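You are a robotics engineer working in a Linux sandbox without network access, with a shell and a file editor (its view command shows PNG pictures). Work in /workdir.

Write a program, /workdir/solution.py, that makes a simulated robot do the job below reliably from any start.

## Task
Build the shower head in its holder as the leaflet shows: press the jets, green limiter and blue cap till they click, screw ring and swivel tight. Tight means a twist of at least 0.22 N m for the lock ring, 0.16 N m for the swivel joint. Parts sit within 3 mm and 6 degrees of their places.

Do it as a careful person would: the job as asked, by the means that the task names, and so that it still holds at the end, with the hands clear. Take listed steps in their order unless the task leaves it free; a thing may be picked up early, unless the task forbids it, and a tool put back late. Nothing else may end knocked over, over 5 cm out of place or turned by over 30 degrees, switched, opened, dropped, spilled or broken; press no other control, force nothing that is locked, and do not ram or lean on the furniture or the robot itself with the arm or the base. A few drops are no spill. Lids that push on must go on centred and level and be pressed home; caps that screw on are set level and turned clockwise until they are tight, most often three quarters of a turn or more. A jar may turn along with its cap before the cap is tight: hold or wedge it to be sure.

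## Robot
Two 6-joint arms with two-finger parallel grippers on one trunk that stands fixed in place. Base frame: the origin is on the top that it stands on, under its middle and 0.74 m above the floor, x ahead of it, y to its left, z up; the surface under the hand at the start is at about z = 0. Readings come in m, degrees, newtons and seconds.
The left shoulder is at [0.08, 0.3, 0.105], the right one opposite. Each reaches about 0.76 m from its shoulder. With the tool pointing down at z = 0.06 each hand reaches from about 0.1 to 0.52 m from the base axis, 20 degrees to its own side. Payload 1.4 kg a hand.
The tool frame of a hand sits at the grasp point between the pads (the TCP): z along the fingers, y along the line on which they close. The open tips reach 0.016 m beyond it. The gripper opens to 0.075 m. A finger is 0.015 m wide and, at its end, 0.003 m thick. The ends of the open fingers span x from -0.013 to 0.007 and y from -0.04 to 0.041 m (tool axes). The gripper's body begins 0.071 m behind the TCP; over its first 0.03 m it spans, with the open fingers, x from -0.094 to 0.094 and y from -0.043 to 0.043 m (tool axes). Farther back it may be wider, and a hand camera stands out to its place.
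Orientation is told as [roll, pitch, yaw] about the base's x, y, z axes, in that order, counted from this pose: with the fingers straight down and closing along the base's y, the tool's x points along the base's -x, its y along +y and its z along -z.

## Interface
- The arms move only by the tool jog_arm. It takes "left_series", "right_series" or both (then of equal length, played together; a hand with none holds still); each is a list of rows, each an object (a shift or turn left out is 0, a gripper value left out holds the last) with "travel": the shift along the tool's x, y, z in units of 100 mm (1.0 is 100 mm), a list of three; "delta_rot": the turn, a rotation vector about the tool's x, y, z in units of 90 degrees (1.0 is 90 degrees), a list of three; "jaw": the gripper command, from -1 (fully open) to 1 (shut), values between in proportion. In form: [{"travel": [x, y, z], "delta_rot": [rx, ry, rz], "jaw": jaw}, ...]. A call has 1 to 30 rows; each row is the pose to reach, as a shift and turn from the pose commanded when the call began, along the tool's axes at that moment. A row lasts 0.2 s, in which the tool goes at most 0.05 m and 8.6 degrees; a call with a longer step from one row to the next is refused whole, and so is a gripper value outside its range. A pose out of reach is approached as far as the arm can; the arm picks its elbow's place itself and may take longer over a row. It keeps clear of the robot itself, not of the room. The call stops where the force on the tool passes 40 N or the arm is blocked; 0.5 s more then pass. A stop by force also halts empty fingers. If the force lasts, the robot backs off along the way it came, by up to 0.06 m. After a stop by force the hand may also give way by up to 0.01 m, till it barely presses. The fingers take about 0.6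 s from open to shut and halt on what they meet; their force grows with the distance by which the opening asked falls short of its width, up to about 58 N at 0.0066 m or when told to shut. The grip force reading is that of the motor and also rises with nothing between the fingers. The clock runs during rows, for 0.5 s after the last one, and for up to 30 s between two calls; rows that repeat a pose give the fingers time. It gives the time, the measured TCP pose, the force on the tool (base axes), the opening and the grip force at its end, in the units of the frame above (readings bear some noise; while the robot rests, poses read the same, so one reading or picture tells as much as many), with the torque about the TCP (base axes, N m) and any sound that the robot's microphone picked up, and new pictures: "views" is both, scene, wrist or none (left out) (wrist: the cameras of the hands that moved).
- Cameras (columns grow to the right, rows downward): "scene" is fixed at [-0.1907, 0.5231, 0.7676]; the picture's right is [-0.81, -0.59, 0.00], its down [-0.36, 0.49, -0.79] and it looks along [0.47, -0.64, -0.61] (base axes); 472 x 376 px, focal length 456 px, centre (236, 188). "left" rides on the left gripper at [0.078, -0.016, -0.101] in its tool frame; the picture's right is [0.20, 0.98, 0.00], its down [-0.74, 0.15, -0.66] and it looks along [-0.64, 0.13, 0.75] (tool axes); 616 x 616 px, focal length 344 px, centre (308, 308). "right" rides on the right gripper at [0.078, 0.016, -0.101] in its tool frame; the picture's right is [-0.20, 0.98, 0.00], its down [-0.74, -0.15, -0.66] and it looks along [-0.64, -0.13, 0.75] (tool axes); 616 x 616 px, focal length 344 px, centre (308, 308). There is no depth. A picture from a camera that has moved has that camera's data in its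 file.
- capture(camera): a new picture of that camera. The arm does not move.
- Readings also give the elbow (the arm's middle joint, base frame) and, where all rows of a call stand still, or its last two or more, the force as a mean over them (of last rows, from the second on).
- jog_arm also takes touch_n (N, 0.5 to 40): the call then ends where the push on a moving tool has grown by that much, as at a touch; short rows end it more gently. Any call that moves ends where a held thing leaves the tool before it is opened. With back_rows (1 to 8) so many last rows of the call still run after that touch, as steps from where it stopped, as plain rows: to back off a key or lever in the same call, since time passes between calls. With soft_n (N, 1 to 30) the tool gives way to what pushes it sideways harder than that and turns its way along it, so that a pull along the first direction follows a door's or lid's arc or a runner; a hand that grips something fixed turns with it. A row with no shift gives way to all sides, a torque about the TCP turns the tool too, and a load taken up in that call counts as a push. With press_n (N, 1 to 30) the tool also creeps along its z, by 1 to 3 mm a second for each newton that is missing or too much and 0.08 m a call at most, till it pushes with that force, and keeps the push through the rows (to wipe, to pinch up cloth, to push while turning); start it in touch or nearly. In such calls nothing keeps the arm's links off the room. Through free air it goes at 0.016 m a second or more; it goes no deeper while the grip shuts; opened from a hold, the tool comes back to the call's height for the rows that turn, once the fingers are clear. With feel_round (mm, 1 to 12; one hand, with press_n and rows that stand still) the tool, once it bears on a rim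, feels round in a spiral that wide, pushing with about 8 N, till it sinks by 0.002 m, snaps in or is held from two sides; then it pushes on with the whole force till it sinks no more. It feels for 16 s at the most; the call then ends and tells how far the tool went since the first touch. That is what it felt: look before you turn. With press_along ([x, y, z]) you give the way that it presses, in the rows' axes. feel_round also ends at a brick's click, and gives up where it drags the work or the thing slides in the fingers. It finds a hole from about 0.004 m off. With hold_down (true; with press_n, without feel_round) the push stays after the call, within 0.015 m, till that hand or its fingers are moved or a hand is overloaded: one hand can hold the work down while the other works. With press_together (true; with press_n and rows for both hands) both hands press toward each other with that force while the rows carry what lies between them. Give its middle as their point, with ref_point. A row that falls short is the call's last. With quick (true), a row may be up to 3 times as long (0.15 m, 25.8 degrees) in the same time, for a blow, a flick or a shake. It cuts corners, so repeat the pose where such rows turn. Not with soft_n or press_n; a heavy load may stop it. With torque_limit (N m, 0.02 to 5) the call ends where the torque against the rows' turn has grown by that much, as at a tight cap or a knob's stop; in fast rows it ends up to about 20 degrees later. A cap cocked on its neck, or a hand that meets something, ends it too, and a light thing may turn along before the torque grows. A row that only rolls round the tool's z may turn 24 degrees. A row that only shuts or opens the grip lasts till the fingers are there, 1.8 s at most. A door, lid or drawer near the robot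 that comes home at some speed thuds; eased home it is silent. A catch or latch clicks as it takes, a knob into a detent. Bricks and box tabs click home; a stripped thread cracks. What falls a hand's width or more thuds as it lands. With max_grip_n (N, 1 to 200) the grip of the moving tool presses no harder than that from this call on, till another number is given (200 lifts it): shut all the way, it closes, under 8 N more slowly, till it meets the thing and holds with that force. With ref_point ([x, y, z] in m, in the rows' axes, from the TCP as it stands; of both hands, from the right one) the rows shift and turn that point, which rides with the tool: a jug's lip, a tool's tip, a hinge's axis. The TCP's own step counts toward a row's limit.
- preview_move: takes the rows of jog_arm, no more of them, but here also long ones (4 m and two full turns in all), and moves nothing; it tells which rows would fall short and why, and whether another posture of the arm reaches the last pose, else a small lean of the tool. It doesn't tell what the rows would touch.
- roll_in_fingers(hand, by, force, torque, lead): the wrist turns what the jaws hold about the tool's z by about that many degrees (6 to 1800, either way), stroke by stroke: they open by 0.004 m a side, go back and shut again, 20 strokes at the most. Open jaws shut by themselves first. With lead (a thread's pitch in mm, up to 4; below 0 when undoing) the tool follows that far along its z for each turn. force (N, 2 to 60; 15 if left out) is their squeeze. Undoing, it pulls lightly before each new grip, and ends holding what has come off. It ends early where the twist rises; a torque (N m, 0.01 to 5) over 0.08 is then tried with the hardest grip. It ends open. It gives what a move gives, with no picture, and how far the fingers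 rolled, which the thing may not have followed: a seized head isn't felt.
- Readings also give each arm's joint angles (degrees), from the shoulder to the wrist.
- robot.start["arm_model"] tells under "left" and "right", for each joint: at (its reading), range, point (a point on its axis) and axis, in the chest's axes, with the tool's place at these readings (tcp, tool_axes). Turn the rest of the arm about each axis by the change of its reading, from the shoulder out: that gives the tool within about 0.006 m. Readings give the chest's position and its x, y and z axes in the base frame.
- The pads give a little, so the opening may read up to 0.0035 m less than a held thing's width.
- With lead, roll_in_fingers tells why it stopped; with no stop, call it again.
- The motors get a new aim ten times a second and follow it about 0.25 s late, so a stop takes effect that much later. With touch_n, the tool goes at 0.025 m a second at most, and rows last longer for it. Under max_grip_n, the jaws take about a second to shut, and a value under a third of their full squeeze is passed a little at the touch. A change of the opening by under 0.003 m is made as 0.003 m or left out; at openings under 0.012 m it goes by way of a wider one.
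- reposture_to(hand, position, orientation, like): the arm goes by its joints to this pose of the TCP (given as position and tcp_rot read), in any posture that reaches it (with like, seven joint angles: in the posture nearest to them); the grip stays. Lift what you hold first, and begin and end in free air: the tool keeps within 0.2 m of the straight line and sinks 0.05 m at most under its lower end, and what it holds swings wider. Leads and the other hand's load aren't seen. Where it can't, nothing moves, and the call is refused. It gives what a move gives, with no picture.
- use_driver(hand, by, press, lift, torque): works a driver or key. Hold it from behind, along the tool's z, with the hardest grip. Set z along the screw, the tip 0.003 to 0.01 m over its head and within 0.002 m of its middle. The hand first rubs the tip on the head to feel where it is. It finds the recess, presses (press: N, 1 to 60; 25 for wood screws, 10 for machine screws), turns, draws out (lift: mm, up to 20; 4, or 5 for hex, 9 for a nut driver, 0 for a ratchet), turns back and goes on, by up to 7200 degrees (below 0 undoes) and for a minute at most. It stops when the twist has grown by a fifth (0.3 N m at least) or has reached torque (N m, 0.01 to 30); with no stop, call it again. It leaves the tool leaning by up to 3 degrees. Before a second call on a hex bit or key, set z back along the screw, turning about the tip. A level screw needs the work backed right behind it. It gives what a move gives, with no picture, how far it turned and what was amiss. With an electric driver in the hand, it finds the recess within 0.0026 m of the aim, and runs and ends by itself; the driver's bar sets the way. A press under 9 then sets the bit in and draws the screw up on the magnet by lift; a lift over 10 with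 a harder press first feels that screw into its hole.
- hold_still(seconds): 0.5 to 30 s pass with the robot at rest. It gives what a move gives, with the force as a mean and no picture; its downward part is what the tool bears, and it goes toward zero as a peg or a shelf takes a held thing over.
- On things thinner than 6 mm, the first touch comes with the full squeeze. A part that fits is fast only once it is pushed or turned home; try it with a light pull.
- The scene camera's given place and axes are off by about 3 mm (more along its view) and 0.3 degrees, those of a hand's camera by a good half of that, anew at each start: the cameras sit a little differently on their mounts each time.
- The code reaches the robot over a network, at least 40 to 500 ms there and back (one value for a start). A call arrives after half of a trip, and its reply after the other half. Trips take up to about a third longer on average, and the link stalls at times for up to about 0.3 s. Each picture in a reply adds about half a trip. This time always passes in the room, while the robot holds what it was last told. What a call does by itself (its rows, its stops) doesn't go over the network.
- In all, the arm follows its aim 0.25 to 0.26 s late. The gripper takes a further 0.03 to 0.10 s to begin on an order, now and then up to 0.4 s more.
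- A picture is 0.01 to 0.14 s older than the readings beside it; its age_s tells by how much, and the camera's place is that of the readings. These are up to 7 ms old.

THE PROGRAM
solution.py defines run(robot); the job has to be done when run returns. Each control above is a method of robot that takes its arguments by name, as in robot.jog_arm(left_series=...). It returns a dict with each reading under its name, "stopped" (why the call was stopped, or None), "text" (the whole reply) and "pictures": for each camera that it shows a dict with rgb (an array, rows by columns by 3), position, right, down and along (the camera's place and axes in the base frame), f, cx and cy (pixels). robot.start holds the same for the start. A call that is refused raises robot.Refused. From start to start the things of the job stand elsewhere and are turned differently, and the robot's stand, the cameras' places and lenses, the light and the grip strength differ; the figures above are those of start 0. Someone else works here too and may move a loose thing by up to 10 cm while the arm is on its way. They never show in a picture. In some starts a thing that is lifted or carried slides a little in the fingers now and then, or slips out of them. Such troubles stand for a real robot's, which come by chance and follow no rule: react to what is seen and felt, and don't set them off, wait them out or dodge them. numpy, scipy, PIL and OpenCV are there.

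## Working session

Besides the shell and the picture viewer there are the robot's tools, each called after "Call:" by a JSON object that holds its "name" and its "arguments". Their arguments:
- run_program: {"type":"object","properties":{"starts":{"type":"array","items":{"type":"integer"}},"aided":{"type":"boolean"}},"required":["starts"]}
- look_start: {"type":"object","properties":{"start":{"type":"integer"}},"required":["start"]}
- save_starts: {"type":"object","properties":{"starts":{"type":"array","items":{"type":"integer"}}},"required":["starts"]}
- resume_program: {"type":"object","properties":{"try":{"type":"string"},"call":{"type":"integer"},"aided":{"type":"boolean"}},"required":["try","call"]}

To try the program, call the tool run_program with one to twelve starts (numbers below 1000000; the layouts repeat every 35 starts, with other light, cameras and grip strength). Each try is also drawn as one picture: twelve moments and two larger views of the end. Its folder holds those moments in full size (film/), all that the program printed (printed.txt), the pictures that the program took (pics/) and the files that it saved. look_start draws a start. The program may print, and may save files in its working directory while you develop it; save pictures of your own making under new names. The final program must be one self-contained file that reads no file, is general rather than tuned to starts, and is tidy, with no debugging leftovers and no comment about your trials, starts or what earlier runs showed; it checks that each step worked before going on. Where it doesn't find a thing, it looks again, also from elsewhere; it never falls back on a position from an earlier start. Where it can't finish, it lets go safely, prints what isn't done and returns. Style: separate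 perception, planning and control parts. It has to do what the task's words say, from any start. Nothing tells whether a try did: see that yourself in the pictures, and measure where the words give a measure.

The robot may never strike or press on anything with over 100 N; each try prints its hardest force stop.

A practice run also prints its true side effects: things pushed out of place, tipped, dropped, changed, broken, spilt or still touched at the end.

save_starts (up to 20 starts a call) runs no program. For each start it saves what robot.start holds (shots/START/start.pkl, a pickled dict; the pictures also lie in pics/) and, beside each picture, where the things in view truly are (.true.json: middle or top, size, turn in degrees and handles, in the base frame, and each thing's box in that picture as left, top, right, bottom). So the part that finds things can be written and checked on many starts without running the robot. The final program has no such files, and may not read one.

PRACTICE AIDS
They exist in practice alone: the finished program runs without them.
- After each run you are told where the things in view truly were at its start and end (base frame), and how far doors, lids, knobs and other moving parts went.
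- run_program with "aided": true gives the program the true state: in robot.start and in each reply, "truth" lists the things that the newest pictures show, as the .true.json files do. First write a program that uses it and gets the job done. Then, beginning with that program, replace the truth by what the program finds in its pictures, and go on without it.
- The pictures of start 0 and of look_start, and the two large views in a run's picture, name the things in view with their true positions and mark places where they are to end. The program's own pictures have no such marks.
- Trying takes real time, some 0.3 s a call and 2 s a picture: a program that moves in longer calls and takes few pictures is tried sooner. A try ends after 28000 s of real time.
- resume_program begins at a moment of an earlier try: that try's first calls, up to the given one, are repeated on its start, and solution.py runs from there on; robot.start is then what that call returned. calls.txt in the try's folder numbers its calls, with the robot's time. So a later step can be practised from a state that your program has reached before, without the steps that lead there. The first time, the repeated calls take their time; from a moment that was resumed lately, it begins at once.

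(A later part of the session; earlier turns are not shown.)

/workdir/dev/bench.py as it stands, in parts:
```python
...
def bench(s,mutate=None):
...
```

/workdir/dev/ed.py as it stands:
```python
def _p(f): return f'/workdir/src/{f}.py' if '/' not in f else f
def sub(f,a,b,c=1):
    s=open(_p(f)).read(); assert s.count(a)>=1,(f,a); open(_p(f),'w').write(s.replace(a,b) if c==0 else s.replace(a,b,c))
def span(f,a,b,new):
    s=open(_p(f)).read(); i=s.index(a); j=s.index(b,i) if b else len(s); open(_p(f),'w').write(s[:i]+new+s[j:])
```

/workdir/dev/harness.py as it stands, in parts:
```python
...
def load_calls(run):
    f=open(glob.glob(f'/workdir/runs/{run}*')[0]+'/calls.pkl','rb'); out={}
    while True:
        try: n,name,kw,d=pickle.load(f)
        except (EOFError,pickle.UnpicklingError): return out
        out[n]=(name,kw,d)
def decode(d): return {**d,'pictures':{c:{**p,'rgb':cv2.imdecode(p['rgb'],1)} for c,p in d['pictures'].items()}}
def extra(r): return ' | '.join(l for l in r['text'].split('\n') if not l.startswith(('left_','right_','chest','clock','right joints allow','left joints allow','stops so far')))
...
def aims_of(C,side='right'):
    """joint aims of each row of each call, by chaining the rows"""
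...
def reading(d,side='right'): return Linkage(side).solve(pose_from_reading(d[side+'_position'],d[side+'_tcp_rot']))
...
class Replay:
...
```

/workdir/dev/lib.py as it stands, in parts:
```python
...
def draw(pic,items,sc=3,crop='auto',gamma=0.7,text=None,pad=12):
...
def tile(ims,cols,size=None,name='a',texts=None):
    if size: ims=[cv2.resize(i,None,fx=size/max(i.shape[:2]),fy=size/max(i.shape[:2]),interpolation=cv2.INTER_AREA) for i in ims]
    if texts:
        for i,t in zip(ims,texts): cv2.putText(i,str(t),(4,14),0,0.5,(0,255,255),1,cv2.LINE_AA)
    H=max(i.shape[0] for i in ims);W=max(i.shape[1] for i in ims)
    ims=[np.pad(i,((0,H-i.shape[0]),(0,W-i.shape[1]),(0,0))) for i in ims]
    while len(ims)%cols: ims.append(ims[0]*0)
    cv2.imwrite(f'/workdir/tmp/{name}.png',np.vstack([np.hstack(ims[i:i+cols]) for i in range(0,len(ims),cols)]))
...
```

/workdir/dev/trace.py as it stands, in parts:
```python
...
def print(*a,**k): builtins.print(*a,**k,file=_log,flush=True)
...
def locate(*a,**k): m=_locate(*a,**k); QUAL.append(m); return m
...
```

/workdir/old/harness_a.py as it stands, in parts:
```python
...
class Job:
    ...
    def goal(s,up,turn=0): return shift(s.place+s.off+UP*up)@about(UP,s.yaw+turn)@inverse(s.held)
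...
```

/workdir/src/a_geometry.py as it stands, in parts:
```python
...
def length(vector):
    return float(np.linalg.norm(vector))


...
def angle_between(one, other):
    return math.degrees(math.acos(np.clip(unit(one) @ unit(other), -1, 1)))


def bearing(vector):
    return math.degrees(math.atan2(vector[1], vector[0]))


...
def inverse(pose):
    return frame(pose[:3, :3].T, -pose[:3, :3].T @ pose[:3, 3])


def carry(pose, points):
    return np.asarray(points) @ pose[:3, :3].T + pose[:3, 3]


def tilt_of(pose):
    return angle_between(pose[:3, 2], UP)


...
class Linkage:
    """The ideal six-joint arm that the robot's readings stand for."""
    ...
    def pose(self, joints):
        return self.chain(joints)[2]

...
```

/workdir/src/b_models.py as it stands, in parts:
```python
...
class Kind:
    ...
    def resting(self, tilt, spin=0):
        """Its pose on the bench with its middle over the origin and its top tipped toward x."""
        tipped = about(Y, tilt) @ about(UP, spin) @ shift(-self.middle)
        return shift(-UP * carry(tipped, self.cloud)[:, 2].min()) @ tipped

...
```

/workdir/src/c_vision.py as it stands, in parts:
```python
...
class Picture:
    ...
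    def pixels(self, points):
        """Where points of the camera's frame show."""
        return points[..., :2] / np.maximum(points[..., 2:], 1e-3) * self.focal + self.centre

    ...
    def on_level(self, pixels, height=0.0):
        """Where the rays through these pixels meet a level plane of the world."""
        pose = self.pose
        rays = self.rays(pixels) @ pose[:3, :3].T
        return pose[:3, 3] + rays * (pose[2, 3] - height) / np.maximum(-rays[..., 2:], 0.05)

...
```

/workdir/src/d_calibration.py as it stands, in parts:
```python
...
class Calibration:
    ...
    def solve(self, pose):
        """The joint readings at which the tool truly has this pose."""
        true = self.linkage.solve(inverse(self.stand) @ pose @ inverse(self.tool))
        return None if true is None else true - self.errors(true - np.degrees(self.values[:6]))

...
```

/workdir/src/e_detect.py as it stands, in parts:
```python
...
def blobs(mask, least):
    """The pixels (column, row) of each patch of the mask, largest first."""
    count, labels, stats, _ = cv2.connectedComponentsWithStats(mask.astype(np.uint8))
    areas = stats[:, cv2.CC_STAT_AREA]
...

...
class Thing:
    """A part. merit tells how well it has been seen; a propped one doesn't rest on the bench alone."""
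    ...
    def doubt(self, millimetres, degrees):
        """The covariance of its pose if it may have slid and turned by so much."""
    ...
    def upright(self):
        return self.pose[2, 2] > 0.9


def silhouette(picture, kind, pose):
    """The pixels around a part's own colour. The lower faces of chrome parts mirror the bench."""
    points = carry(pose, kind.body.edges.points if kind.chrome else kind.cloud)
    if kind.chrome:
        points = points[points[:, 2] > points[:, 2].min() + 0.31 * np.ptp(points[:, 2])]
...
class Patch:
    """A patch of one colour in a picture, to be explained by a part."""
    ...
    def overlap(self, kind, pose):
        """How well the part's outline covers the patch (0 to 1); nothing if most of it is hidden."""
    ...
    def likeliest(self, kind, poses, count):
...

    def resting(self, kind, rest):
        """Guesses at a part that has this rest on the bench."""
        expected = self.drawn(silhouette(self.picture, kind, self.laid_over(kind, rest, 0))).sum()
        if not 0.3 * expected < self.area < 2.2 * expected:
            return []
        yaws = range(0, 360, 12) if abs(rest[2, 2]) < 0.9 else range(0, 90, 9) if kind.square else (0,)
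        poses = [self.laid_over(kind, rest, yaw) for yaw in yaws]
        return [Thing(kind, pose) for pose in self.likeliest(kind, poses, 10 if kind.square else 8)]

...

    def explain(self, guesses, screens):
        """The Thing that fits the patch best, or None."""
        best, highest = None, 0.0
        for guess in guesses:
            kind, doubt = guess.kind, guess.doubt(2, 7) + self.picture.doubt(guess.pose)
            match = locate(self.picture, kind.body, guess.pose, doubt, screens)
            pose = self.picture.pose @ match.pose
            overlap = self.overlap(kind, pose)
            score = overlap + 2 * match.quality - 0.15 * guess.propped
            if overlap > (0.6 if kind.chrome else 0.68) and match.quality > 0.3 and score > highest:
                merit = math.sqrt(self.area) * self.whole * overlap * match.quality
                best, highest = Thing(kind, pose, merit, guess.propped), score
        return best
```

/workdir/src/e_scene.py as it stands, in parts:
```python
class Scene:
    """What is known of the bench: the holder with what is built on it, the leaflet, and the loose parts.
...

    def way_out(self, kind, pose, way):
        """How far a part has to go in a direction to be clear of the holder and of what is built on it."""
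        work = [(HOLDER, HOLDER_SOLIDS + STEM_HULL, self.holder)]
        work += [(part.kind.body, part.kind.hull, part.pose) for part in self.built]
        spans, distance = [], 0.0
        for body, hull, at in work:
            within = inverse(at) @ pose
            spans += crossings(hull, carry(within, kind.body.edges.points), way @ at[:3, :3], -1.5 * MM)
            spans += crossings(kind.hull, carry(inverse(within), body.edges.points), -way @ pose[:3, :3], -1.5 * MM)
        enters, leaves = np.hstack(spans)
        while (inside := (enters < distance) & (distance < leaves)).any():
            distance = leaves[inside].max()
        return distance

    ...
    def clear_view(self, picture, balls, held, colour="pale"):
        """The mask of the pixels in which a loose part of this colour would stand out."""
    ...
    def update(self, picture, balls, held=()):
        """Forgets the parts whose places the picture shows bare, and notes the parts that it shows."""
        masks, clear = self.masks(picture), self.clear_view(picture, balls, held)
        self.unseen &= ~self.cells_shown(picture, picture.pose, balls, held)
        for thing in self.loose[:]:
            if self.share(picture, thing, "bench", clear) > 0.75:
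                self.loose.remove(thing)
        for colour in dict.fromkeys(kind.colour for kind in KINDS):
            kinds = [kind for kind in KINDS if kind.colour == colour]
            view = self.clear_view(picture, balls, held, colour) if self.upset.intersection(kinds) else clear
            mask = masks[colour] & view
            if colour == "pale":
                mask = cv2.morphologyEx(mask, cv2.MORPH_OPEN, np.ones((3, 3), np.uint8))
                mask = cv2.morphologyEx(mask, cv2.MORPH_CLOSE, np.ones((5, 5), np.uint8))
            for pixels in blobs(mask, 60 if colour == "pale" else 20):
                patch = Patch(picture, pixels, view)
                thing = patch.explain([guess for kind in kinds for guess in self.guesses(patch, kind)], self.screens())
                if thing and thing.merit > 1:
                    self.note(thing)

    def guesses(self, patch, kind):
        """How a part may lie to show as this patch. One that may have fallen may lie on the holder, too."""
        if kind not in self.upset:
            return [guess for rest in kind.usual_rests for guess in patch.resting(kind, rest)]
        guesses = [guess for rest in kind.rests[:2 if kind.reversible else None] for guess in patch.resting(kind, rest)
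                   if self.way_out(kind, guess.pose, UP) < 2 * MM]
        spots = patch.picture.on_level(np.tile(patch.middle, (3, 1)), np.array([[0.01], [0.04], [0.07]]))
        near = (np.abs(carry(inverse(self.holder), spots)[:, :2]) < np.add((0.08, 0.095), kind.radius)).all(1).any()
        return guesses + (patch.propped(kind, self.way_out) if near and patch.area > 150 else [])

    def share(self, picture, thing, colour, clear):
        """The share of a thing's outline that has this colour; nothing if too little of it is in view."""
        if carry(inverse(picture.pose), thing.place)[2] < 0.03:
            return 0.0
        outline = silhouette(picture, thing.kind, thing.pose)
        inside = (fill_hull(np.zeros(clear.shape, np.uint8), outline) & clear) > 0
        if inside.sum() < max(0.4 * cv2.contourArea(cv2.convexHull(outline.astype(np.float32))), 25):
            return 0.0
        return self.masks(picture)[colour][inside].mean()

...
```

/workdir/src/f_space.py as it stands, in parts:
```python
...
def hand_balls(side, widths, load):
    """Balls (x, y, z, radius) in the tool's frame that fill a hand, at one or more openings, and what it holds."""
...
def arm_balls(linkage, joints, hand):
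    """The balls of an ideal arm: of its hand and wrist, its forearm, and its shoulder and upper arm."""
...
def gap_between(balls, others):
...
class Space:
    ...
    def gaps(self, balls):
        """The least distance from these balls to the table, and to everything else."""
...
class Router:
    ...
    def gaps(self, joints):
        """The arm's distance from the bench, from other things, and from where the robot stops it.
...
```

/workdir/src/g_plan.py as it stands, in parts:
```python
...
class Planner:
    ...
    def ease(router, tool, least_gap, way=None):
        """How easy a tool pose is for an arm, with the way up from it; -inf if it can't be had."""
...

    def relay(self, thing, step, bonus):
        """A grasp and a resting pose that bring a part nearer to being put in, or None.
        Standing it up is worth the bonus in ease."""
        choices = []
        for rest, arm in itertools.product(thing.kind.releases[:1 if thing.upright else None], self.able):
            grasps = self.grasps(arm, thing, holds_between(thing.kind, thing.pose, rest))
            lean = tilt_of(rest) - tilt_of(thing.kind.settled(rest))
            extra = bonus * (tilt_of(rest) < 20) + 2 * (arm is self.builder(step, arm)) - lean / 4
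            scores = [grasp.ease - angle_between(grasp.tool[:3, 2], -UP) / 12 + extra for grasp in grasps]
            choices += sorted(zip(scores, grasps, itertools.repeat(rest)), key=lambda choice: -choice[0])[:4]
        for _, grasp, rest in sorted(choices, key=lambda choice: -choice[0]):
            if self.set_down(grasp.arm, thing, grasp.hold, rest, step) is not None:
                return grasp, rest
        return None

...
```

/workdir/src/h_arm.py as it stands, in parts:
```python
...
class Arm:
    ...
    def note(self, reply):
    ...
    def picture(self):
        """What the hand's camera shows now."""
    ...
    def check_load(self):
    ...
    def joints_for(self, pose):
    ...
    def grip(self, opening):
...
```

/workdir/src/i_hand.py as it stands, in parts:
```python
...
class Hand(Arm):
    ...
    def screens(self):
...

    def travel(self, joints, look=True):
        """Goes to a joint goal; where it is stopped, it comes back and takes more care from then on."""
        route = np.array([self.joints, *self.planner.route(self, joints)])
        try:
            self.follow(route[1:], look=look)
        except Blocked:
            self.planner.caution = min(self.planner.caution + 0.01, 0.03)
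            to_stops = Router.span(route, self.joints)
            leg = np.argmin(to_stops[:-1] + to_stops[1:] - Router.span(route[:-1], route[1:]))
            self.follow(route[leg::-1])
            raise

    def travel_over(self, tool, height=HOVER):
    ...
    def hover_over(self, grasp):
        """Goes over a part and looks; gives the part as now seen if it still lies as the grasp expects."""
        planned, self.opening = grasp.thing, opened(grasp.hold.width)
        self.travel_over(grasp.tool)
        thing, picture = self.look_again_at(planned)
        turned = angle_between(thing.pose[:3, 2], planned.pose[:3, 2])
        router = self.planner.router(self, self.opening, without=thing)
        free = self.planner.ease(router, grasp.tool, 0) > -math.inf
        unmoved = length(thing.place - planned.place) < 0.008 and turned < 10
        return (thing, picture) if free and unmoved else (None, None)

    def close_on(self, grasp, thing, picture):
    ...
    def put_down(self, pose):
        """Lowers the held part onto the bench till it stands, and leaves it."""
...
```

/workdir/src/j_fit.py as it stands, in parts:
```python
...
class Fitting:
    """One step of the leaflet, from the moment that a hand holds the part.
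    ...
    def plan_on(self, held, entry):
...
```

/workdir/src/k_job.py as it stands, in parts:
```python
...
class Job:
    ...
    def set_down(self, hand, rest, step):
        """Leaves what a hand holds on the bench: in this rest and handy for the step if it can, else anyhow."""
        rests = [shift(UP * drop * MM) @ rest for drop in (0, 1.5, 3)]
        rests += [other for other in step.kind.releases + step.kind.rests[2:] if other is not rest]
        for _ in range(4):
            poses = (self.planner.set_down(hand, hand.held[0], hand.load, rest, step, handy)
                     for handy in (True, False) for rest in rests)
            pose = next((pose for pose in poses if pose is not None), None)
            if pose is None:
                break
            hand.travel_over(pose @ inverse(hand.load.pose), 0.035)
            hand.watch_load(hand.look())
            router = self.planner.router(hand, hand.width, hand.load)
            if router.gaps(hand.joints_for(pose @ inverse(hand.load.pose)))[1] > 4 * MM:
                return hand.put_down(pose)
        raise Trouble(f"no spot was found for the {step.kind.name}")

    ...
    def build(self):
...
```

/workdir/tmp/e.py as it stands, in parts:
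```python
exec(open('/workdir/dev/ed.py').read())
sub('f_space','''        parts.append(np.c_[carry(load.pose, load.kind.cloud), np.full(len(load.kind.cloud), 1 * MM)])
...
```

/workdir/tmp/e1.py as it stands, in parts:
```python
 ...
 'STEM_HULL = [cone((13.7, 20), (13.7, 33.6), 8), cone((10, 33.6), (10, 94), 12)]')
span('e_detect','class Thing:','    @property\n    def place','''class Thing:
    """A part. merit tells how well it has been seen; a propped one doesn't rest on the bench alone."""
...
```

```bash
cd /workdir; export OMP_NUM_THREADS=1; cat > tmp/t.py <<'EOF'
exec(open('/workdir/dev/harness.py').read())
def show(run,ns,side):
    C=load_calls(run)
    for n in ns:
        name,kw,d=C[n]
        T=[(t['name'][:9],t['centre'],t.get('tilt')) for t in (d.get('truth') or []) if t['name'] in('shower face plate',)] if d['pictures'] else ''
        print(n,name,[ (k,len(v)) for k,v in kw.items() if 'series' in k],d.get(side+'_position'),d.get(side+'_tcp_rot'),d.get(side+'_contact_force'),d.get(side+'_width'),T,extra(d)[:60])
show('058_start116',range(324,336),'left')
show('058_start118',range(519,526),'right')
EOF
python3 tmp/t.py; grep -A8 "^#323 close" runs/058_start116/log.txt | cut -c1-150; cat src/h_arm.py
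```

```text
324 jog_arm [('left_series', 8)] [0.2341, 0.0442, 0.0866] [4.6, -47.7, -110.7] [-1.1, -0.7, -1.7] 0.0204 [('shower fa', [0.559, 0.01, 0.053], 0)] 
325 jog_arm [('left_series', 8)] [0.4433, 0.0058, 0.1503] [9.7, -50.4, -87.1] [-3.4, 1.1, -1.5] 0.0204  
326 jog_arm [('left_series', 2)] [0.4447, 0.0056, 0.1514] [9.5, -50.6, -86.5] [-2.4, 0.8, -0.8] 0.0747  heard: thud
327 hold_still [] [0.4449, 0.0056, 0.1516] [9.5, -50.6, -86.5] [-2.5, 1.9, -0.5] 0.0747  
328 capture [] None None None None [('shower fa', [0.559, 0.01, 0.053], 0)] taken
329 jog_arm [('left_series', 2)] [0.4453, 0.006, 0.1514] [9.7, -50.5, -86.4] [-1.4, 1.3, -0.3] 0.0  
330 jog_arm [('left_series', 7)] [0.4444, 0.0076, 0.1999] [9.9, -50.4, -86.7] [-4.2, 1.0, -2.4] 0.0  
331 jog_arm [('left_series', 11)] [0.5854, 0.0425, 0.0859] [1.7, -48.5, -51.0] [-1.7, 1.2, 1.2] 0.0 [('shower fa', [0.559, 0.01, 0.053], 0)] 
332 jog_arm [('left_series', 4)] [0.6093, 0.07, 0.0822] [2.2, -48.2, -50.9] [-4.6, 0.2, -1.1] 0.0 [('shower fa', [0.559, 0.01, 0.053], 0)] 
333 jog_arm [('left_series', 4)] [0.6054, 0.02, 0.0845] [1.3, -48.2, -50.7] [-5.2, 2.2, -1.3] 0.0 [('shower fa', [0.559, 0.01, 0.053], 0)] 
334 jog_arm [('left_series', 15)] [0.2849, 0.1127, 0.2411] [1.0, -24.2, -67.7] [0.6, 0.0, 1.3] 0.0747 [('shower fa', [0.558, 0.01, 0.056], 3)] 
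335 jog_arm [('left_series', 12)] [0.278, 0.3022, 0.4929] [-0.4, -75.6, 0.9] [0.5, -2.3, 2.5] 0.0747  
519 jog_arm [('right_series', 2)] [0.3491, -0.394, 0.0227] [1.4, 11.8, 58.4] [0.3, -0.1, 0.2] 0.016  
520 jog_arm [('right_series', 8)] [0.3481, -0.3935, 0.0708] [1.8, 12.0, 58.5] [0.3, 0.7, -0.5] 0.016 [('shower fa', [0.31, -0.208, 0.053], 0)] 
521 jog_arm [('right_series', 17)] [0.3132, -0.4237, 0.0555] [1.4, -52.6, -22.3] [1.6, -0.9, 1.1] 0.016 [] 
522 jog_arm [('right_series', 11)] [0.3161, -0.4246, 0.0312] [2.6, -59.3, -23.1] [-1.7, 1.5, 4.4] 0.016  stopped in row 11 (right hand): the force on the tool passed
523 jog_arm [('right_series', 2)] [0.3162, -0.4247, 0.0313] [2.6, -59.3, -23.1] [-2.3, 1.5, 4.1] 0.016  
524 jog_arm [('right_series', 2)] [0.3162, -0.4247, 0.0314] [2.6, -59.3, -23.1] [-1.2, -0.3, 0.0] 0.0331  
525 jog_arm [('right_series', 8)] [0.3161, -0.4237, 0.0774] [2.4, -58.9, -22.9] [0.3, -0.3, -1.4] 0.0331 [] 
#323 close_on (14.8 0.0 25.3) ax(-40.2 -0.0) q0.86/87 w 0.0204
#324   load (14.0 0.0 25.1) ax(-40.0 0.0) d(-0.8 0.0 -0.2) 0.3deg q0.97/63 0.97 w 0.0204
      #326 !! heard: thud
#328 DROP jet from (-7 111 109) -> (-34 34 23)/0 (34 34 23)/0 (-38 171 13)/33 (-35 -34 23)/0
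Trying again: the jet slipped out of the fingers.
#331 sight_mark holder q0.58/253 guide q0.60/198 mark (-0.3 -0.3 -0.0) plate (-0.0 0.0) 0.0
#332 sight_mark holder q0.56/246 guide q0.62/190 mark (-0.3 -0.3 0.2) plate (-0.1 -0.0) 0.3
#333 sight_mark holder q0.52/232 guide q0.47/175 mark (-0.2 0.5 -2.0) plate (-0.1 -0.0) 0.3
#333 in_place jet False fast False h 1.0 q0.58/81 shown 1.00 
# =============================================================================
# Control: one arm
# =============================================================================

# What a hand holds, with its pose in the tool's frame and its width between the pads.
Load = namedtuple("Load", "kind pose width")


class Arm:
    """Moves an arm by its true pose, making up for the friction and play of its joints."""

    PLAY = np.array([0.17, 0.05, 0.03, 0.04, 0.07, 0.05])
    LAG = np.array([0.27, 0.52, 0.44, 0.42, 0.42, 0.38])
    STIFFNESS = np.array([80.0, 80, 80, 10, 10, 10])

    def __init__(self, robot, side):
        self.robot, self.side, self.linkage = robot, side, Linkage(side)
        self.opening, self.load, self.sounds, self.parking = OPEN, None, [], DRAWN_IN
        told = pose_from_reading(robot.start[f"{side}_position"], robot.start[f"{side}_tcp_rot"])
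        self.aim, self.adrift = self.linkage.solve(told), False
        self.note(robot.start)
        picture = Picture(robot.start["pictures"][side], side)
        mount = measure_mount(side, picture, self.width, inverse(told) @ picture.told)
        self.calibration = Calibration(self.linkage, mount)

    def note(self, reply):
        side, self.reply = self.side, reply
        reading = self.linkage.solve(pose_from_reading(reply[f"{side}_position"], reply[f"{side}_tcp_rot"]))
        stretched = reading is None or reading[2] < 45
        self.reading = np.delete(reply[f"{side}_joint angles"], 2) if stretched else reading
        self.joints = self.reading - self.PLAY * np.clip((self.aim - self.reading) / (0.55 * self.LAG), -1, 1)
        self.width, self.force, self.torque = (reply[f"{side}_{name}"] for name in ("width", "contact_force", "torque"))
        self.sounds += re.findall(r"heard: (.*)", reply.get("text") or "")

    def call(self, control, **arguments):
        try:
            return getattr(self.robot, control)(**arguments)
        except self.robot.Refused as refusal:
            raise Blocked(f"the robot refused a move ({refusal})") from None

    @property
    def pose(self):
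        return self.calibration.pose(self.joints)

    def balls(self, joints):
        return true_balls(self.calibration, joints, hand_balls(self.side, self.width, self.load))

    def picture(self):
        """What the hand's camera shows now."""
        if self.side not in (self.reply.get("pictures") or {}):
            self.reply = {**self.reply, "pictures": self.call("capture", camera=self.side)["pictures"]}
        return HandPicture(self.reply["pictures"][self.side], self.calibration, self.joints, self.width)

    def field_of_view(self, width):
        """A picture that serves only to tell what the camera can see past fingers opened so far."""
        return HandPicture(self.robot.start["pictures"][self.side], self.calibration, self.joints, width)

    def send(self, aims, look=False, **options):
        """Plays joint aims as rows; True if all of them ran."""
        aims = self.paced(aims, 0.045)
        for first in range(0, len(aims), 30):
            batch, back = aims[first:first + 30], inverse(self.linkage.pose(self.aim))
            steps = [untwist(back @ self.linkage.pose(aim)) for aim in batch]
            rows = [{"travel": (step[:3] * 10).tolist(), "delta_rot": (step[3:] * 2 / math.pi).tolist(),
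                     "jaw": 1 - 2 * self.opening / OPEN} for step in steps]
            views = "wrist" if look and first + 30 >= len(aims) else "none"
            reply = self.call("jog_arm", **{f"{self.side}_series": rows}, views=views, **options)
            self.aim = batch[-1]
            self.note(reply)
            short, reset = "out of reach" in reply["text"], "commanded pose is now the measured one" in reply["text"]
            if short or reset or reply["stopped"]:
                self.aim, self.adrift = self.reading, not reset
            self.check_load()
            if short:
                raise Blocked(f"the robot keeps the {self.side} arm from where it was sent")
            if reset or reply["stopped"]:
                return False
        return True

    def check_load(self):
        if self.load and self.width < 0.008:
            load, self.load = self.load, None
            raise Missing(Thing(load.kind, self.pose @ load.pose), "slipped out of the fingers")

    def take_aim(self):
        """Makes the robot's aim known exactly; the hand must be in free air."""
        aim = np.clip(self.reading, Linkage.LOW + 0.5, Linkage.HIGH - 0.5)
        position, orientation = reading_from_pose(self.linkage.pose(aim))
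        with contextlib.suppress(Blocked):
            reply = self.call("reposture_to", hand=self.side, position=position, orientation=orientation)
            self.aim, self.adrift = aim, False
            self.note(reply)

    def trailing(self, joints):
        """How far each joint stays behind its aim; the shoulder's friction grows with the reach."""
        return self.LAG + self.PLAY + (0, self.linkage.wrist_reach(joints) - 0.27, 0, 0, 0, 0)

    def aims_for(self, goals):
        """Aims that lead each joint's goal by what it trails when it moves that way."""
        aims, aim, at = [], self.aim, self.joints
        for goal in goals:
            moving = np.abs(goal - at) > 0.06
            lead = np.sign(goal - at) * self.trailing(goal)
            aim, at = np.where(moving, goal + lead, aim), np.where(moving, goal, at)
            aims.append(np.clip(aim, Linkage.LOW + 0.2, Linkage.HIGH - 0.2))
        return aims

    def paced(self, aims, stride):
        """The aims with others between them, so that no row is longer than the stride or turns too far."""
        rows = []
        for one, other in zip([self.aim, *aims], aims):
            count = 1
            while True:
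                stops = np.linspace(one, other, count + 1)
                poses = [self.linkage.pose(stop) for stop in stops]
                steps = [untwist(inverse(a) @ b) for a, b in zip(poses, poses[1:])]
                excess = max(max(length(step[:3]) / stride, length(step[3:]) / 0.14) for step in steps)
                if excess <= 1:
                    break
                count = max(count + 1, int(count * excess))
            rows += list(stops[1:])
        return rows

    def follow(self, goals, stride=0.03, look=False):
        """Passes through joint goals in free air."""
        rows = self.paced(self.aims_for(goals), stride)
        if not self.send(rows + rows[-1:] * int(look), look):
            raise Blocked(f"the {self.side} arm was stopped on its way")
        if self.adrift:
            self.take_aim()

    def joints_for(self, pose):
        joints = self.calibration.solve(pose)
        if self.linkage.room(joints) < -0.5:
            raise Trouble(f"a pose is out of the {self.side} arm's reach")
        return joints

    def move_straight(self, pose, look=False):
        start = self.pose
        step = untwist(inverse(start) @ pose)
        count = 1 + int(max(length(step[:3]) / 0.008, length(step[3:]) / 0.1))
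        self.follow([self.joints_for(between(start, pose, (index + 1) / count)) for index in range(count)], look=look)

    def glide_down(self, pose, rise):
        """Comes down to a pose after a short run-up, so that each joint arrives from one side only."""
        goals = [self.joints_for(shift(UP * height) @ pose) for height in np.linspace(rise, 0, 2 + round(rise / 0.003))]
        way = np.where(goals[-1] >= goals[0], 1, -1)
        lead = way * self.trailing(goals[0])
        run_up = [goals[0] - lead - way * 0.25] * 2 + [goals[0] + share * lead for share in (0, 0.6, 1)]
        self.send(run_up + [goal + lead for goal in goals])

    def sink(self, depth):
        """Goes on downward from where a glide has ended."""
        self.send([self.aim + self.joints_for(shift(-UP * depth) @ self.pose) - self.joints_for(self.pose)] * 2)

    def approach(self, pose, rise=0.006):
        """Brings the fingertips down to where this pose has them, or to just over what they meet before."""
        offset = UP * 1.5 * MM
        self.glide_down(shift(offset) @ pose, rise)
        for count in range(8):
            miss = carry(self.pose, TIPS) - carry(pose, TIPS)
            if self.force[2] > 5.5 and miss[2] > -0.8 * MM:
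                pose, offset = shift(UP * (miss[2] + 1.2 * MM)) @ pose, UP * 1.5 * MM
                self.glide_down(shift(offset) @ pose, rise)
            elif length(miss[:2]) > (1 + count / 5) * MM or miss[2] < -0.8 * MM:
                offset = np.clip(offset - 0.7 * np.clip(miss - UP * MM, -5 * MM, 5 * MM), -0.012, 0.015)
                self.glide_down(shift(offset) @ pose, rise)
            elif miss[2] > 0.9 * MM:
                self.sink(min(0.85 * miss[2], 3 * MM))
            else:
                break

    def pushing(self, aim, point, force):
        """The aim that adds a force at a point to this one."""
        point = carry(inverse(self.calibration.stand), point)
        jacobian = self.linkage.jacobian(aim + self.calibration.errors(aim), point)
        return aim + np.degrees(force @ jacobian[:3] / self.STIFFNESS)

    def pressing_down(self, joints, point, force):
        """The aim for a hard push. The robot takes an arm far off its aim as blocked, so a push with a stretched
        arm leans outward, where the arm yields less."""
        tool = self.linkage.pose(joints)
        out = unit((tool - self.linkage.pose(self.pushing(joints, point, -5 * UP)))[:3, 3] * (1, 1, 0))
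        for lean in np.linspace(0, 0.6, 13):
            aim = self.pushing(joints, point, (out * lean - UP) * force)
            strain = untwist(inverse(tool) @ self.linkage.pose(aim))
            if length(strain[:3]) < 0.12 and length(strain[3:]) < 0.31:
                break
        return aim

    def relax(self):
        self.send([self.reading] * 2)

    def grip(self, opening):
        self.opening = opening
        self.send([self.aim] * 2)
```

```bash
cd /workdir; export OMP_NUM_THREADS=1; cat > tmp/t.py <<'EOF'
exec(open('/workdir/dev/harness.py').read())
C=load_calls('058_start118'); L=Linkage('right'); A=aims_of(C)
for tag,q in [('521',reading(C[521][2])),('522',reading(C[522][2]))]+[(f'aim{i}',a) for i,a in list(enumerate(A[522]))[3::3]+[(10,A[522][-1])]]:
    o,l,i=arm_balls(L,q,hand_balls('right',.016,None))
    print(tag,q.round(1),'table',round((o[:,2]-o[:,3]).min()*1e3,1),'inner',round(gap_between(o,i)*1e3,1),'stand',round(gap_between(o,STAND_BALLS)*1e3,1),'barred',round(gap_between(np.vstack([o,l]),BARRED_BALLS)*1e3,1), 'links-inner', round(gap_between(l[-2:],i[:3])*1e3,1))
print(C[522][2]['text'][:420])
EOF
python3 tmp/t.py; grep "get_bearings right" runs/058_start118/log.txt; ls runs/058_start118/film
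```

```text
521 [-29.5 -30.7 156.7   1.8  82.9  -4.4] table 37.6 inner 73.2 stand 89.4 barred 70.4 links-inner 45.2
522 [-30.5 -27.9 167.1 -18.1  81.1  -3.8] table -2.6 inner 68.4 stand 81.1 barred 73.4 links-inner 9.4
aim3 [-30.4 -27.5 168.  -18.7  81.2  -4.4] table -7.2 inner 65.1 stand 76.4 barred 69.3 links-inner 6.2
aim6 [-30.6 -26.7 168.6 -19.8  81.   -4.6] table -10.3 inner 64.0 stand 75.1 barred 68.4 links-inner 4.6
aim9 [-30.6 -24.8 169.6 -22.8  81.   -4.6] table -16.6 inner 62.7 stand 74.7 barred 66.0 links-inner 1.6
aim10 [-30.6 -24.1 169.9 -23.8  81.   -4.6] table -18.6 inner 62.3 stand 74.7 barred 64.3 links-inner 0.7
clock: 1486.1
left_position: [0.2738, 0.3597, 0.4883]
left_tcp_rot: [-0.2, -75.3, 15.8]
left_contact_force: [0.1, 0.0, 0.1]
left_torque: [-0.01, 0.01, -0.02]
left_width: 0.0745
left_grasp_force: 0.1
left_joint angles: [-15.5, -21.2, 0.0, 52.5, 73.3, 90.1, 0.1]
left_elbow: [-0.013, 0.28, 0.351]
right_position: [0.3161, -0.4246, 0.0312]
right_tcp_rot: [2.6, -59.3, -23.1]
right_contact_force: [-1.7, 1.5, 4.4]
right_torq
#13 get_bearings right views 5 off (-0.0 0.0 0.1 -1.5 -0.3 -1.5) loose 9 [4s]
00_0s.png
01_98s.png
02_446s.png
03_827s.png
04_1162s.png
05_1613s.png
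06_1949s.png
07_2696s.png
08_3336s.png
09_4139s.png
10_5679s.png
11_6206s.png
```

```bash
cd /workdir; export OMP_NUM_THREADS=1; cp -r src old/v14; cat > tmp/r.py <<'EOF'
exec(open('/workdir/dev/harness.py').read())
old=Scene.update
def upd(s,picture,balls,held=()):
    n=JOB.robot.n
    if 235<n and picture.camera!='scene':
        masks=s.masks(picture); view=s.clear_view(picture,balls,held,'teal'); mask=masks['teal']&view
        place=carry(s.holder,np.array([-.117,.266,.012])); u=picture.pixels(carry(inverse(picture.pose),place))
        B=[b for b in blobs(mask,20) if length(b.mean(0)-u)<40]
        if B:
            pa=Patch(picture,B[0],view); out={}
            for rest in JET.rests:
                R=[]
                for g in pa.resting(JET,rest):
                    m=locate(picture,JET.body,g.pose,g.doubt(2,7)+picture.doubt(g.pose),s.screens()); pose=picture.pose@m.pose
                    o=pa.overlap(JET,pose); R.append((o+2*m.quality,o,m.quality,m.count,pose))
                if R: out[round(tilt_of(rest))]=max(R,key=lambda r:r[0])
            print(n,picture.camera,f'el {90-angle_between(picture.pose[:3,3]-place,UP):.0f} d {length(picture.pose[:3,3]-place):.2f}',' | '.join(f'{k}: {v[0]:.2f} o{v[1]:.2f} q{v[2]:.2f}/{v[3]} y{bearing(v[4][:,2]):.0f}' for k,v in out.items()),flush=True)
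            ims.append(draw(picture,[],sc=3,crop=(u[0]-45,u[1]-45,u[0]+45,u[1]+45),text=str(n)))
            for k in (104,58):
                if k in out: ims.append(draw(picture,[(JET.body,inverse(picture.pose)@out[k][4])],sc=3,crop=(u[0]-45,u[1]-45,u[0]+45,u[1]+45),text=f'{k}'))
    return old(s,picture,balls,held)
Scene.update=upd; ims=[]
class R2(Replay):
    def __getattr__(s,name): return Replay.__getattr__(s,name)
JOB=Job(Replay('058_start114',243))
_lu=Fitting.line_up; done=set()
def lu(s):
    r=JOB.robot
    if id(s.step) not in done:
        done.add(id(s.step)); hand=s.hand
        entry=s.planner.entry(hand,s.step,hand.load.pose); s.plan_on(hand.load.pose,entry)
        k=r.n+1
        while r.C[k][0]!='hold_still': k+=1
        A=aims_of(r.C,hand.side); hand.aim=A[k+2][-1]; r.n=k+2; hand.opening=0; hand.note(decode(r.C[k+2][2])); hand.check_load()
    return _lu(s)
Fitting.line_up=lu
try: JOB.build()
except Stop: pass
tile(ims,6)
EOF
timeout 550 python3 tmp/r.py 2>&1 | tail -12
```

```text
Trying again: the jet slipped out of the fingers.
Trying again: the jet slipped out of the fingers.
Trying again: the jet has been moved.
Trying again: the jet slipped out of the fingers.
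236 left el 77 d 0.20 0: 2.24 o0.92 q0.66/68 y-124 | 104: 2.81 o0.91 q0.95/87 y-108 | 58: 2.60 o0.90 q0.85/85 y-100 | 180: 2.10 o0.91 q0.60/70 y116
239 right el 33 d 0.17 0: 1.91 o0.90 q0.51/86 y-144 | 104: 2.13 o0.90 q0.62/65 y47 | 58: 2.36 o0.90 q0.73/72 y-110 | 180: 1.85 o0.92 q0.46/88 y38
242 left el 71 d 0.19 0: 2.13 o0.94 q0.60/63 y-36 | 104: 2.83 o0.95 q0.94/85 y-108 | 58: 1.99 o0.93 q0.53/89 y-50 | 180: 1.87 o0.92 q0.47/71 y-74
```

View /workdir/tmp/a.png

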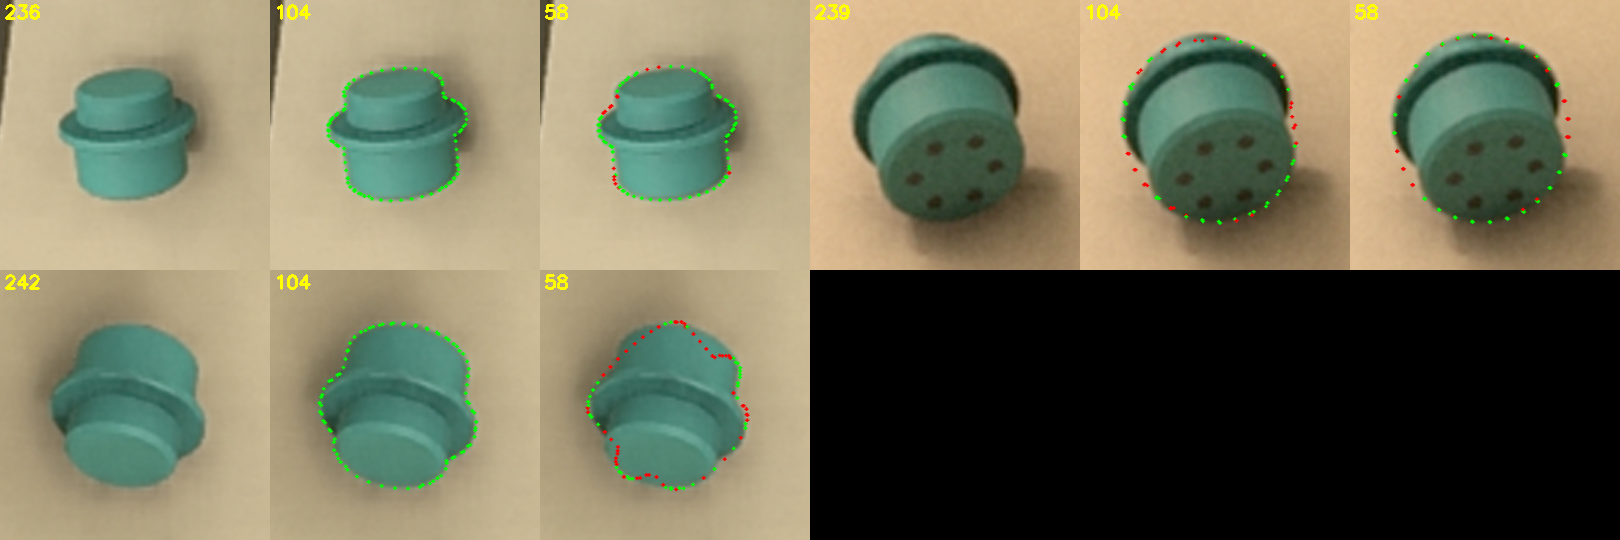

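```bash
cd /workdir; export OMP_NUM_THREADS=1; python3 - <<'EOF'
exec(open('/workdir/dev/ed.py').read())
sub('e_detect','''    def resting(self, kind, rest):
        """Guesses at a part that has this rest on the bench."""''','''    def resting(self, kind, rest, count=10):
        """Up to so many guesses at a part that has this rest on the bench."""''')
sub('e_detect','self.likeliest(kind, poses, 10 if kind.square else 8)]','self.likeliest(kind, poses, count)]')
sub('e_detect','''    def explain(self, guesses, screens):
        """The Thing that fits the patch best, or None."""''','''    def explain(self, guesses, screens, known):
        """The Thing that fits the patch best, or None. In doubt, a part lies as it is known to lie."""''')
sub('e_detect','''            score = overlap + 2 * match.quality - 0.15 * guess.propped
            if overlap > (0.6 if kind.chrome else 0.68) and match.quality > 0.3 and score > highest:
                merit = math.sqrt(self.area) * self.whole * overlap * match.quality
                best, highest = Thing(kind, pose, merit, guess.propped), score
''','''            thing = Thing(kind, pose, math.sqrt(self.area) * self.whole * overlap * match.quality, guess.propped)
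            score = overlap + 2 * match.quality - 0.15 * guess.propped + 0.1 * any(map(thing.lies_like, known))
            if overlap > (0.6 if kind.chrome else 0.68) and match.quality > 0.3 and score > highest:
                best, highest = thing, score
''')
sub('e_detect','''        return self.pose[2, 2] > 0.9

''','''        return self.pose[2, 2] > 0.9

    def lies_like(self, other, distance=0.02):
        turned = angle_between(self.pose[:3, 2], other.pose[:3, 2])
        return self.kind is other.kind and length(self.place - other.place) < distance and turned < 10

''')
sub('e_scene','''                thing = patch.explain([guess for kind in kinds for guess in self.guesses(patch, kind)], self.screens())
''','''                guesses = [guess for kind in kinds for guess in self.guesses(patch, kind)]
                thing = patch.explain(guesses, self.screens(), self.loose)
''')
span('e_scene','''        guesses = [guess for rest in kind.rests[:2''','''    def share(''','''        guesses = [guess for rest in kind.rests[:2 if kind.reversible else None]
                   for guess in patch.resting(kind, rest, 30) if self.way_out(kind, guess.pose, UP) < 2 * MM]
        spots = patch.picture.on_level(np.tile(patch.middle, (3, 1)), np.array([[0.01], [0.04], [0.07]]))
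        near = (np.abs(carry(inverse(self.holder), spots)[:, :2]) < np.add((0.08, 0.095), kind.radius)).all(1).any()
        propped = patch.propped(kind, self.way_out) if near and patch.area > 150 else []
        return guesses + [guess for guess in propped if self.way_out(kind, guess.pose, UP, 4 * MM) > 0]

''')
sub('e_scene','def way_out(self, kind, pose, way):','def way_out(self, kind, pose, way, margin=-1.5 * MM):')
sub('e_scene','way @ at[:3, :3], -1.5 * MM)','way @ at[:3, :3], margin)')
sub('e_scene','-way @ pose[:3, :3], -1.5 * MM)','-way @ pose[:3, :3], margin)')
# hover_over
sub('i_hand','''        turned = angle_between(thing.pose[:3, 2], planned.pose[:3, 2])
        router = self.planner.router(self, self.opening, without=thing)
        free = self.planner.ease(router, grasp.tool, 0) > -math.inf
        unmoved = length(thing.place - planned.place) < 0.008 and turned < 10
        return (thing, picture) if free and unmoved else (None, None)
''','''        if not thing.lies_like(planned, math.inf):
            self.planner.failures.append(grasp)
        router = self.planner.router(self, self.opening, without=thing)
        free = self.planner.ease(router, grasp.tool, 0) > -math.inf
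        return (thing, picture) if free and thing.lies_like(planned, 0.008) else (None, None)
''')
# opening only in free air
sub('i_hand','''    def travel(self, joints, look=True):
        """Goes to a joint goal; where it is stopped, it comes back and takes more care from then on."""
        route''','''    def travel(self, joints, look=True):
        """Goes to a joint goal. Fingers that have no room to open or shut here do so only there."""
        opening, router = self.opening, self.planner.router(self, np.linspace(self.width, self.opening, 5))
        if self.load or abs(opening - self.width) < 4 * MM or router.gaps(self.joints)[1] > 0.025:
            return self.take_route(joints, look)
        self.opening = self.width
        self.take_route(joints, False)
        self.grip(opening)

    def take_route(self, joints, look):
        """Where the arm is stopped on its way, it comes back and takes more care from then on."""
        route''')
sub('k_job','''            router = self.planner.router(hand, hand.width, hand.load)
            if router.gaps(hand.joints_for(pose @ inverse(hand.load.pose)))[1] > 4 * MM:
                return hand.put_down(pose)
''','''            if self.planner.can_leave(hand, pose):
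                return hand.put_down(pose)
''')
sub('g_plan','''    def relay(self, thing, step, bonus):''','''    def can_leave(self, arm, pose):
        """Whether an arm can lower its load to a resting pose with nothing else touching."""
        tool = pose @ inverse(arm.load.pose)
        if self.ease(self.router(arm, arm.width), tool, 4 * MM) == -math.inf:
            return False
        return self.router(arm, arm.width, arm.load).gaps(arm.calibration.solve(tool))[1] > 4 * MM

    def relay(self, thing, step, bonus):''')
EOF
awk 'length>120' src/*.py; sed -n 1,111p src/d_calibration.py | grep -n "class HandPicture" -A32
```

```text
11:class HandPicture(Picture):
12-    """A picture of a hand's camera, whose pose follows the arm's calibration."""
13-
14-    PALM = np.array([(-94, -60, -67), (-94, 60, -67), (8, 60, -67), (8, -60, -67), (20, -60, -130), (20, 60, -130)])
15-
16-    def __init__(self, data, calibration, joints, width):
17-        super().__init__(data, calibration.linkage.side)
18-        self.calibration, self.joints, self.width = calibration, joints, width
19-        fingers = [[finger_point(self.camera, width, finger, *point) for point in piece]
20-                   for finger in (1, -1) for piece in FINGER_PIECES]
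21-        mask = np.zeros(self.covered.shape, np.uint8)
22-        for points in (*fingers, self.PALM):
23-            fill_hull(mask, self.pixels(carry(inverse(calibration.mount), np.array(points) * MM)))
24-        self.covered = cv2.dilate(mask, np.ones((5, 5), np.uint8)) > 0
25-
26-    @property
27-    def pose(self):
28-        return self.calibration.camera(self.joints)
29-
30-    def doubt(self, thing):
31-        return self.calibration.doubt(self.joints, thing)
32-
33-
34-class Calibration:
35-    """Learns from views of the holder how an arm differs from its readings.
36-
37-    The values are the joints' zero errors, their sag, and errors of the arm's stand and of its tool.
38-    """
39-
40-    USUAL = np.radians(np.r_[np.zeros(6), 0.3, 0.0, 0.35, np.zeros(12)])
41-    SPREAD = np.r_[np.radians([1, 1.2, 1.2, 3.5, 3.5, 3.5, 0.25, 0.4, 0.3]),
42-                   0.02, 0.02, 0.007, np.radians([0.7, 1, 3]), 0.002, 0.002, 0.002, np.radians([0.25, 0.25, 0.25])]
43-    VIEW_ERROR = spread(0.4, 0.15)
```

```bash
cd /workdir; f(){ grep -v "sight_mark\|   load\|close_on" $1 | cut -c1-150; }; f runs/058_start120/log.txt | grep -B9 -m1 "couldn't be brought"; echo; f runs/058_start115/log.txt | grep -A14 "DROP filter"; echo; f runs/058_start118/log.txt | grep -A8 "DROP limiter"; echo; f runs/058_start116/log.txt | awk '/^#9[6-9][0-9] /' | head -8
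```

```text
#192 hover_over REPLAN
#192 plan jet (-141 200 13) T(-144 204 13)/104 tilt0 58 by right tilt 54 w 22 ease 23.3 relay to 0
#194 hover_over REPLAN
#194 plan jet (-139 200 12) T(-144 204 13)/104 tilt0 104 by left tilt -66 w 22 ease 21.9 relay to 16
#196 hover_over REPLAN
#196 plan jet (-141 199 13) T(-144 204 13)/104 tilt0 58 by right tilt 54 w 22 ease 23.1 relay to 0
#198 hover_over REPLAN
#198 plan jet (-139 200 12) T(-144 204 13)/104 tilt0 104 by left tilt -66 w 22 ease 21.8 relay to 16
#200 hover_over REPLAN
Trying again: the jet couldn't be brought to hand.

#850 DROP filter from (89 78 153) -> (175 127 11)/0
Trying again: the filter slipped out of the fingers.
#855 in_place filter False fast True h 0.0 q0.54/78 shown 1.00 
#856 search True fil(175 127 11)2
#856 plan filter (175 127 11) T(175 127 11)/0 tilt0 0 by right tilt 30 w 15 ease 38.5 direct
#857 hover_over REPLAN
#857 plan filter (177 128 8) T(175 127 11)/0 tilt0 90 by right tilt 126 w 15 ease 17.2 relay to 90
Trying again: the filter isn't where it was seen.
#874 search True fil(175 130 11)2 [5s]
#874 plan filter (175 130 11) T(175 127 11)/0 tilt0 0 by right tilt 30 w 15 ease 33.1 direct
#875 hover_over REPLAN
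Trying again: no filter lies where it can be taken.
Trying again: no filter was found.
#907 plan filter (178 126 8) T(175 127 11)/0 tilt0 90 by right tilt 126 w 15 ease 7.8 relay to 90
Trying again: the filter isn't where it was seen.

#434 DROP limiter from (23 -164 119) -> (164 -101 11)/155
Trying again: the limiter slipped out of the fingers.
#439 in_place limiter False fast False h 1.0 q0.96/44 shown 1.00 
#450 search True lim(169 -108 8)1 [14s]
Trying again: no limiter lies where it can be taken.
Trying again: no limiter lies where it can be taken.
Trying again: no limiter was found.
#497 plan limiter (169 -106 8) T(164 -101 11)/155 tilt0 180 by right tilt -132 w 17 ease 15.8 relay to 90
#512 put_down (36 -197 12) now lim(35 -197 8)27/65 T(33 -192 9)/66

#960 enter (0.9 1.4 -4.8)
#964 push True F [-6.5, -5.0, 16.8] (-1.0 1.9 -4.6)
#968 in_place limiter True fast True h -0.5 q0.91/53 shown 1.00 T(-1 1 96)/0
#968 plan swivel (123 27 15) T(123 27 16)/92 tilt0 92 by left tilt -72 w 30 ease 22.8 relay to 16 [3s]
#981 put_down (155 236 4) now swi(155 236 27)21/0 T(156 235 27)/0
#981 plan swivel (155 236 27) T(156 235 27)/0 tilt0 0 by left tilt 45 w 30 ease 31.5 direct
#993 DROP swivel from (88 92 131) -> (144 163 16)/92
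#998 in_place swivel False fast False h 5.0 q0.04/212 shown 1.00 
```

```bash
cd /workdir; echo '{"range":[90,260],"jet":1,"limiter":1,"filter":1,"cap":1,"lock ring":1,"swivel":1}' > dev/inject.json; python3 -c "exec(open('/workdir/dev/harness.py').read()); print('ok')"
```

```text
ok
```

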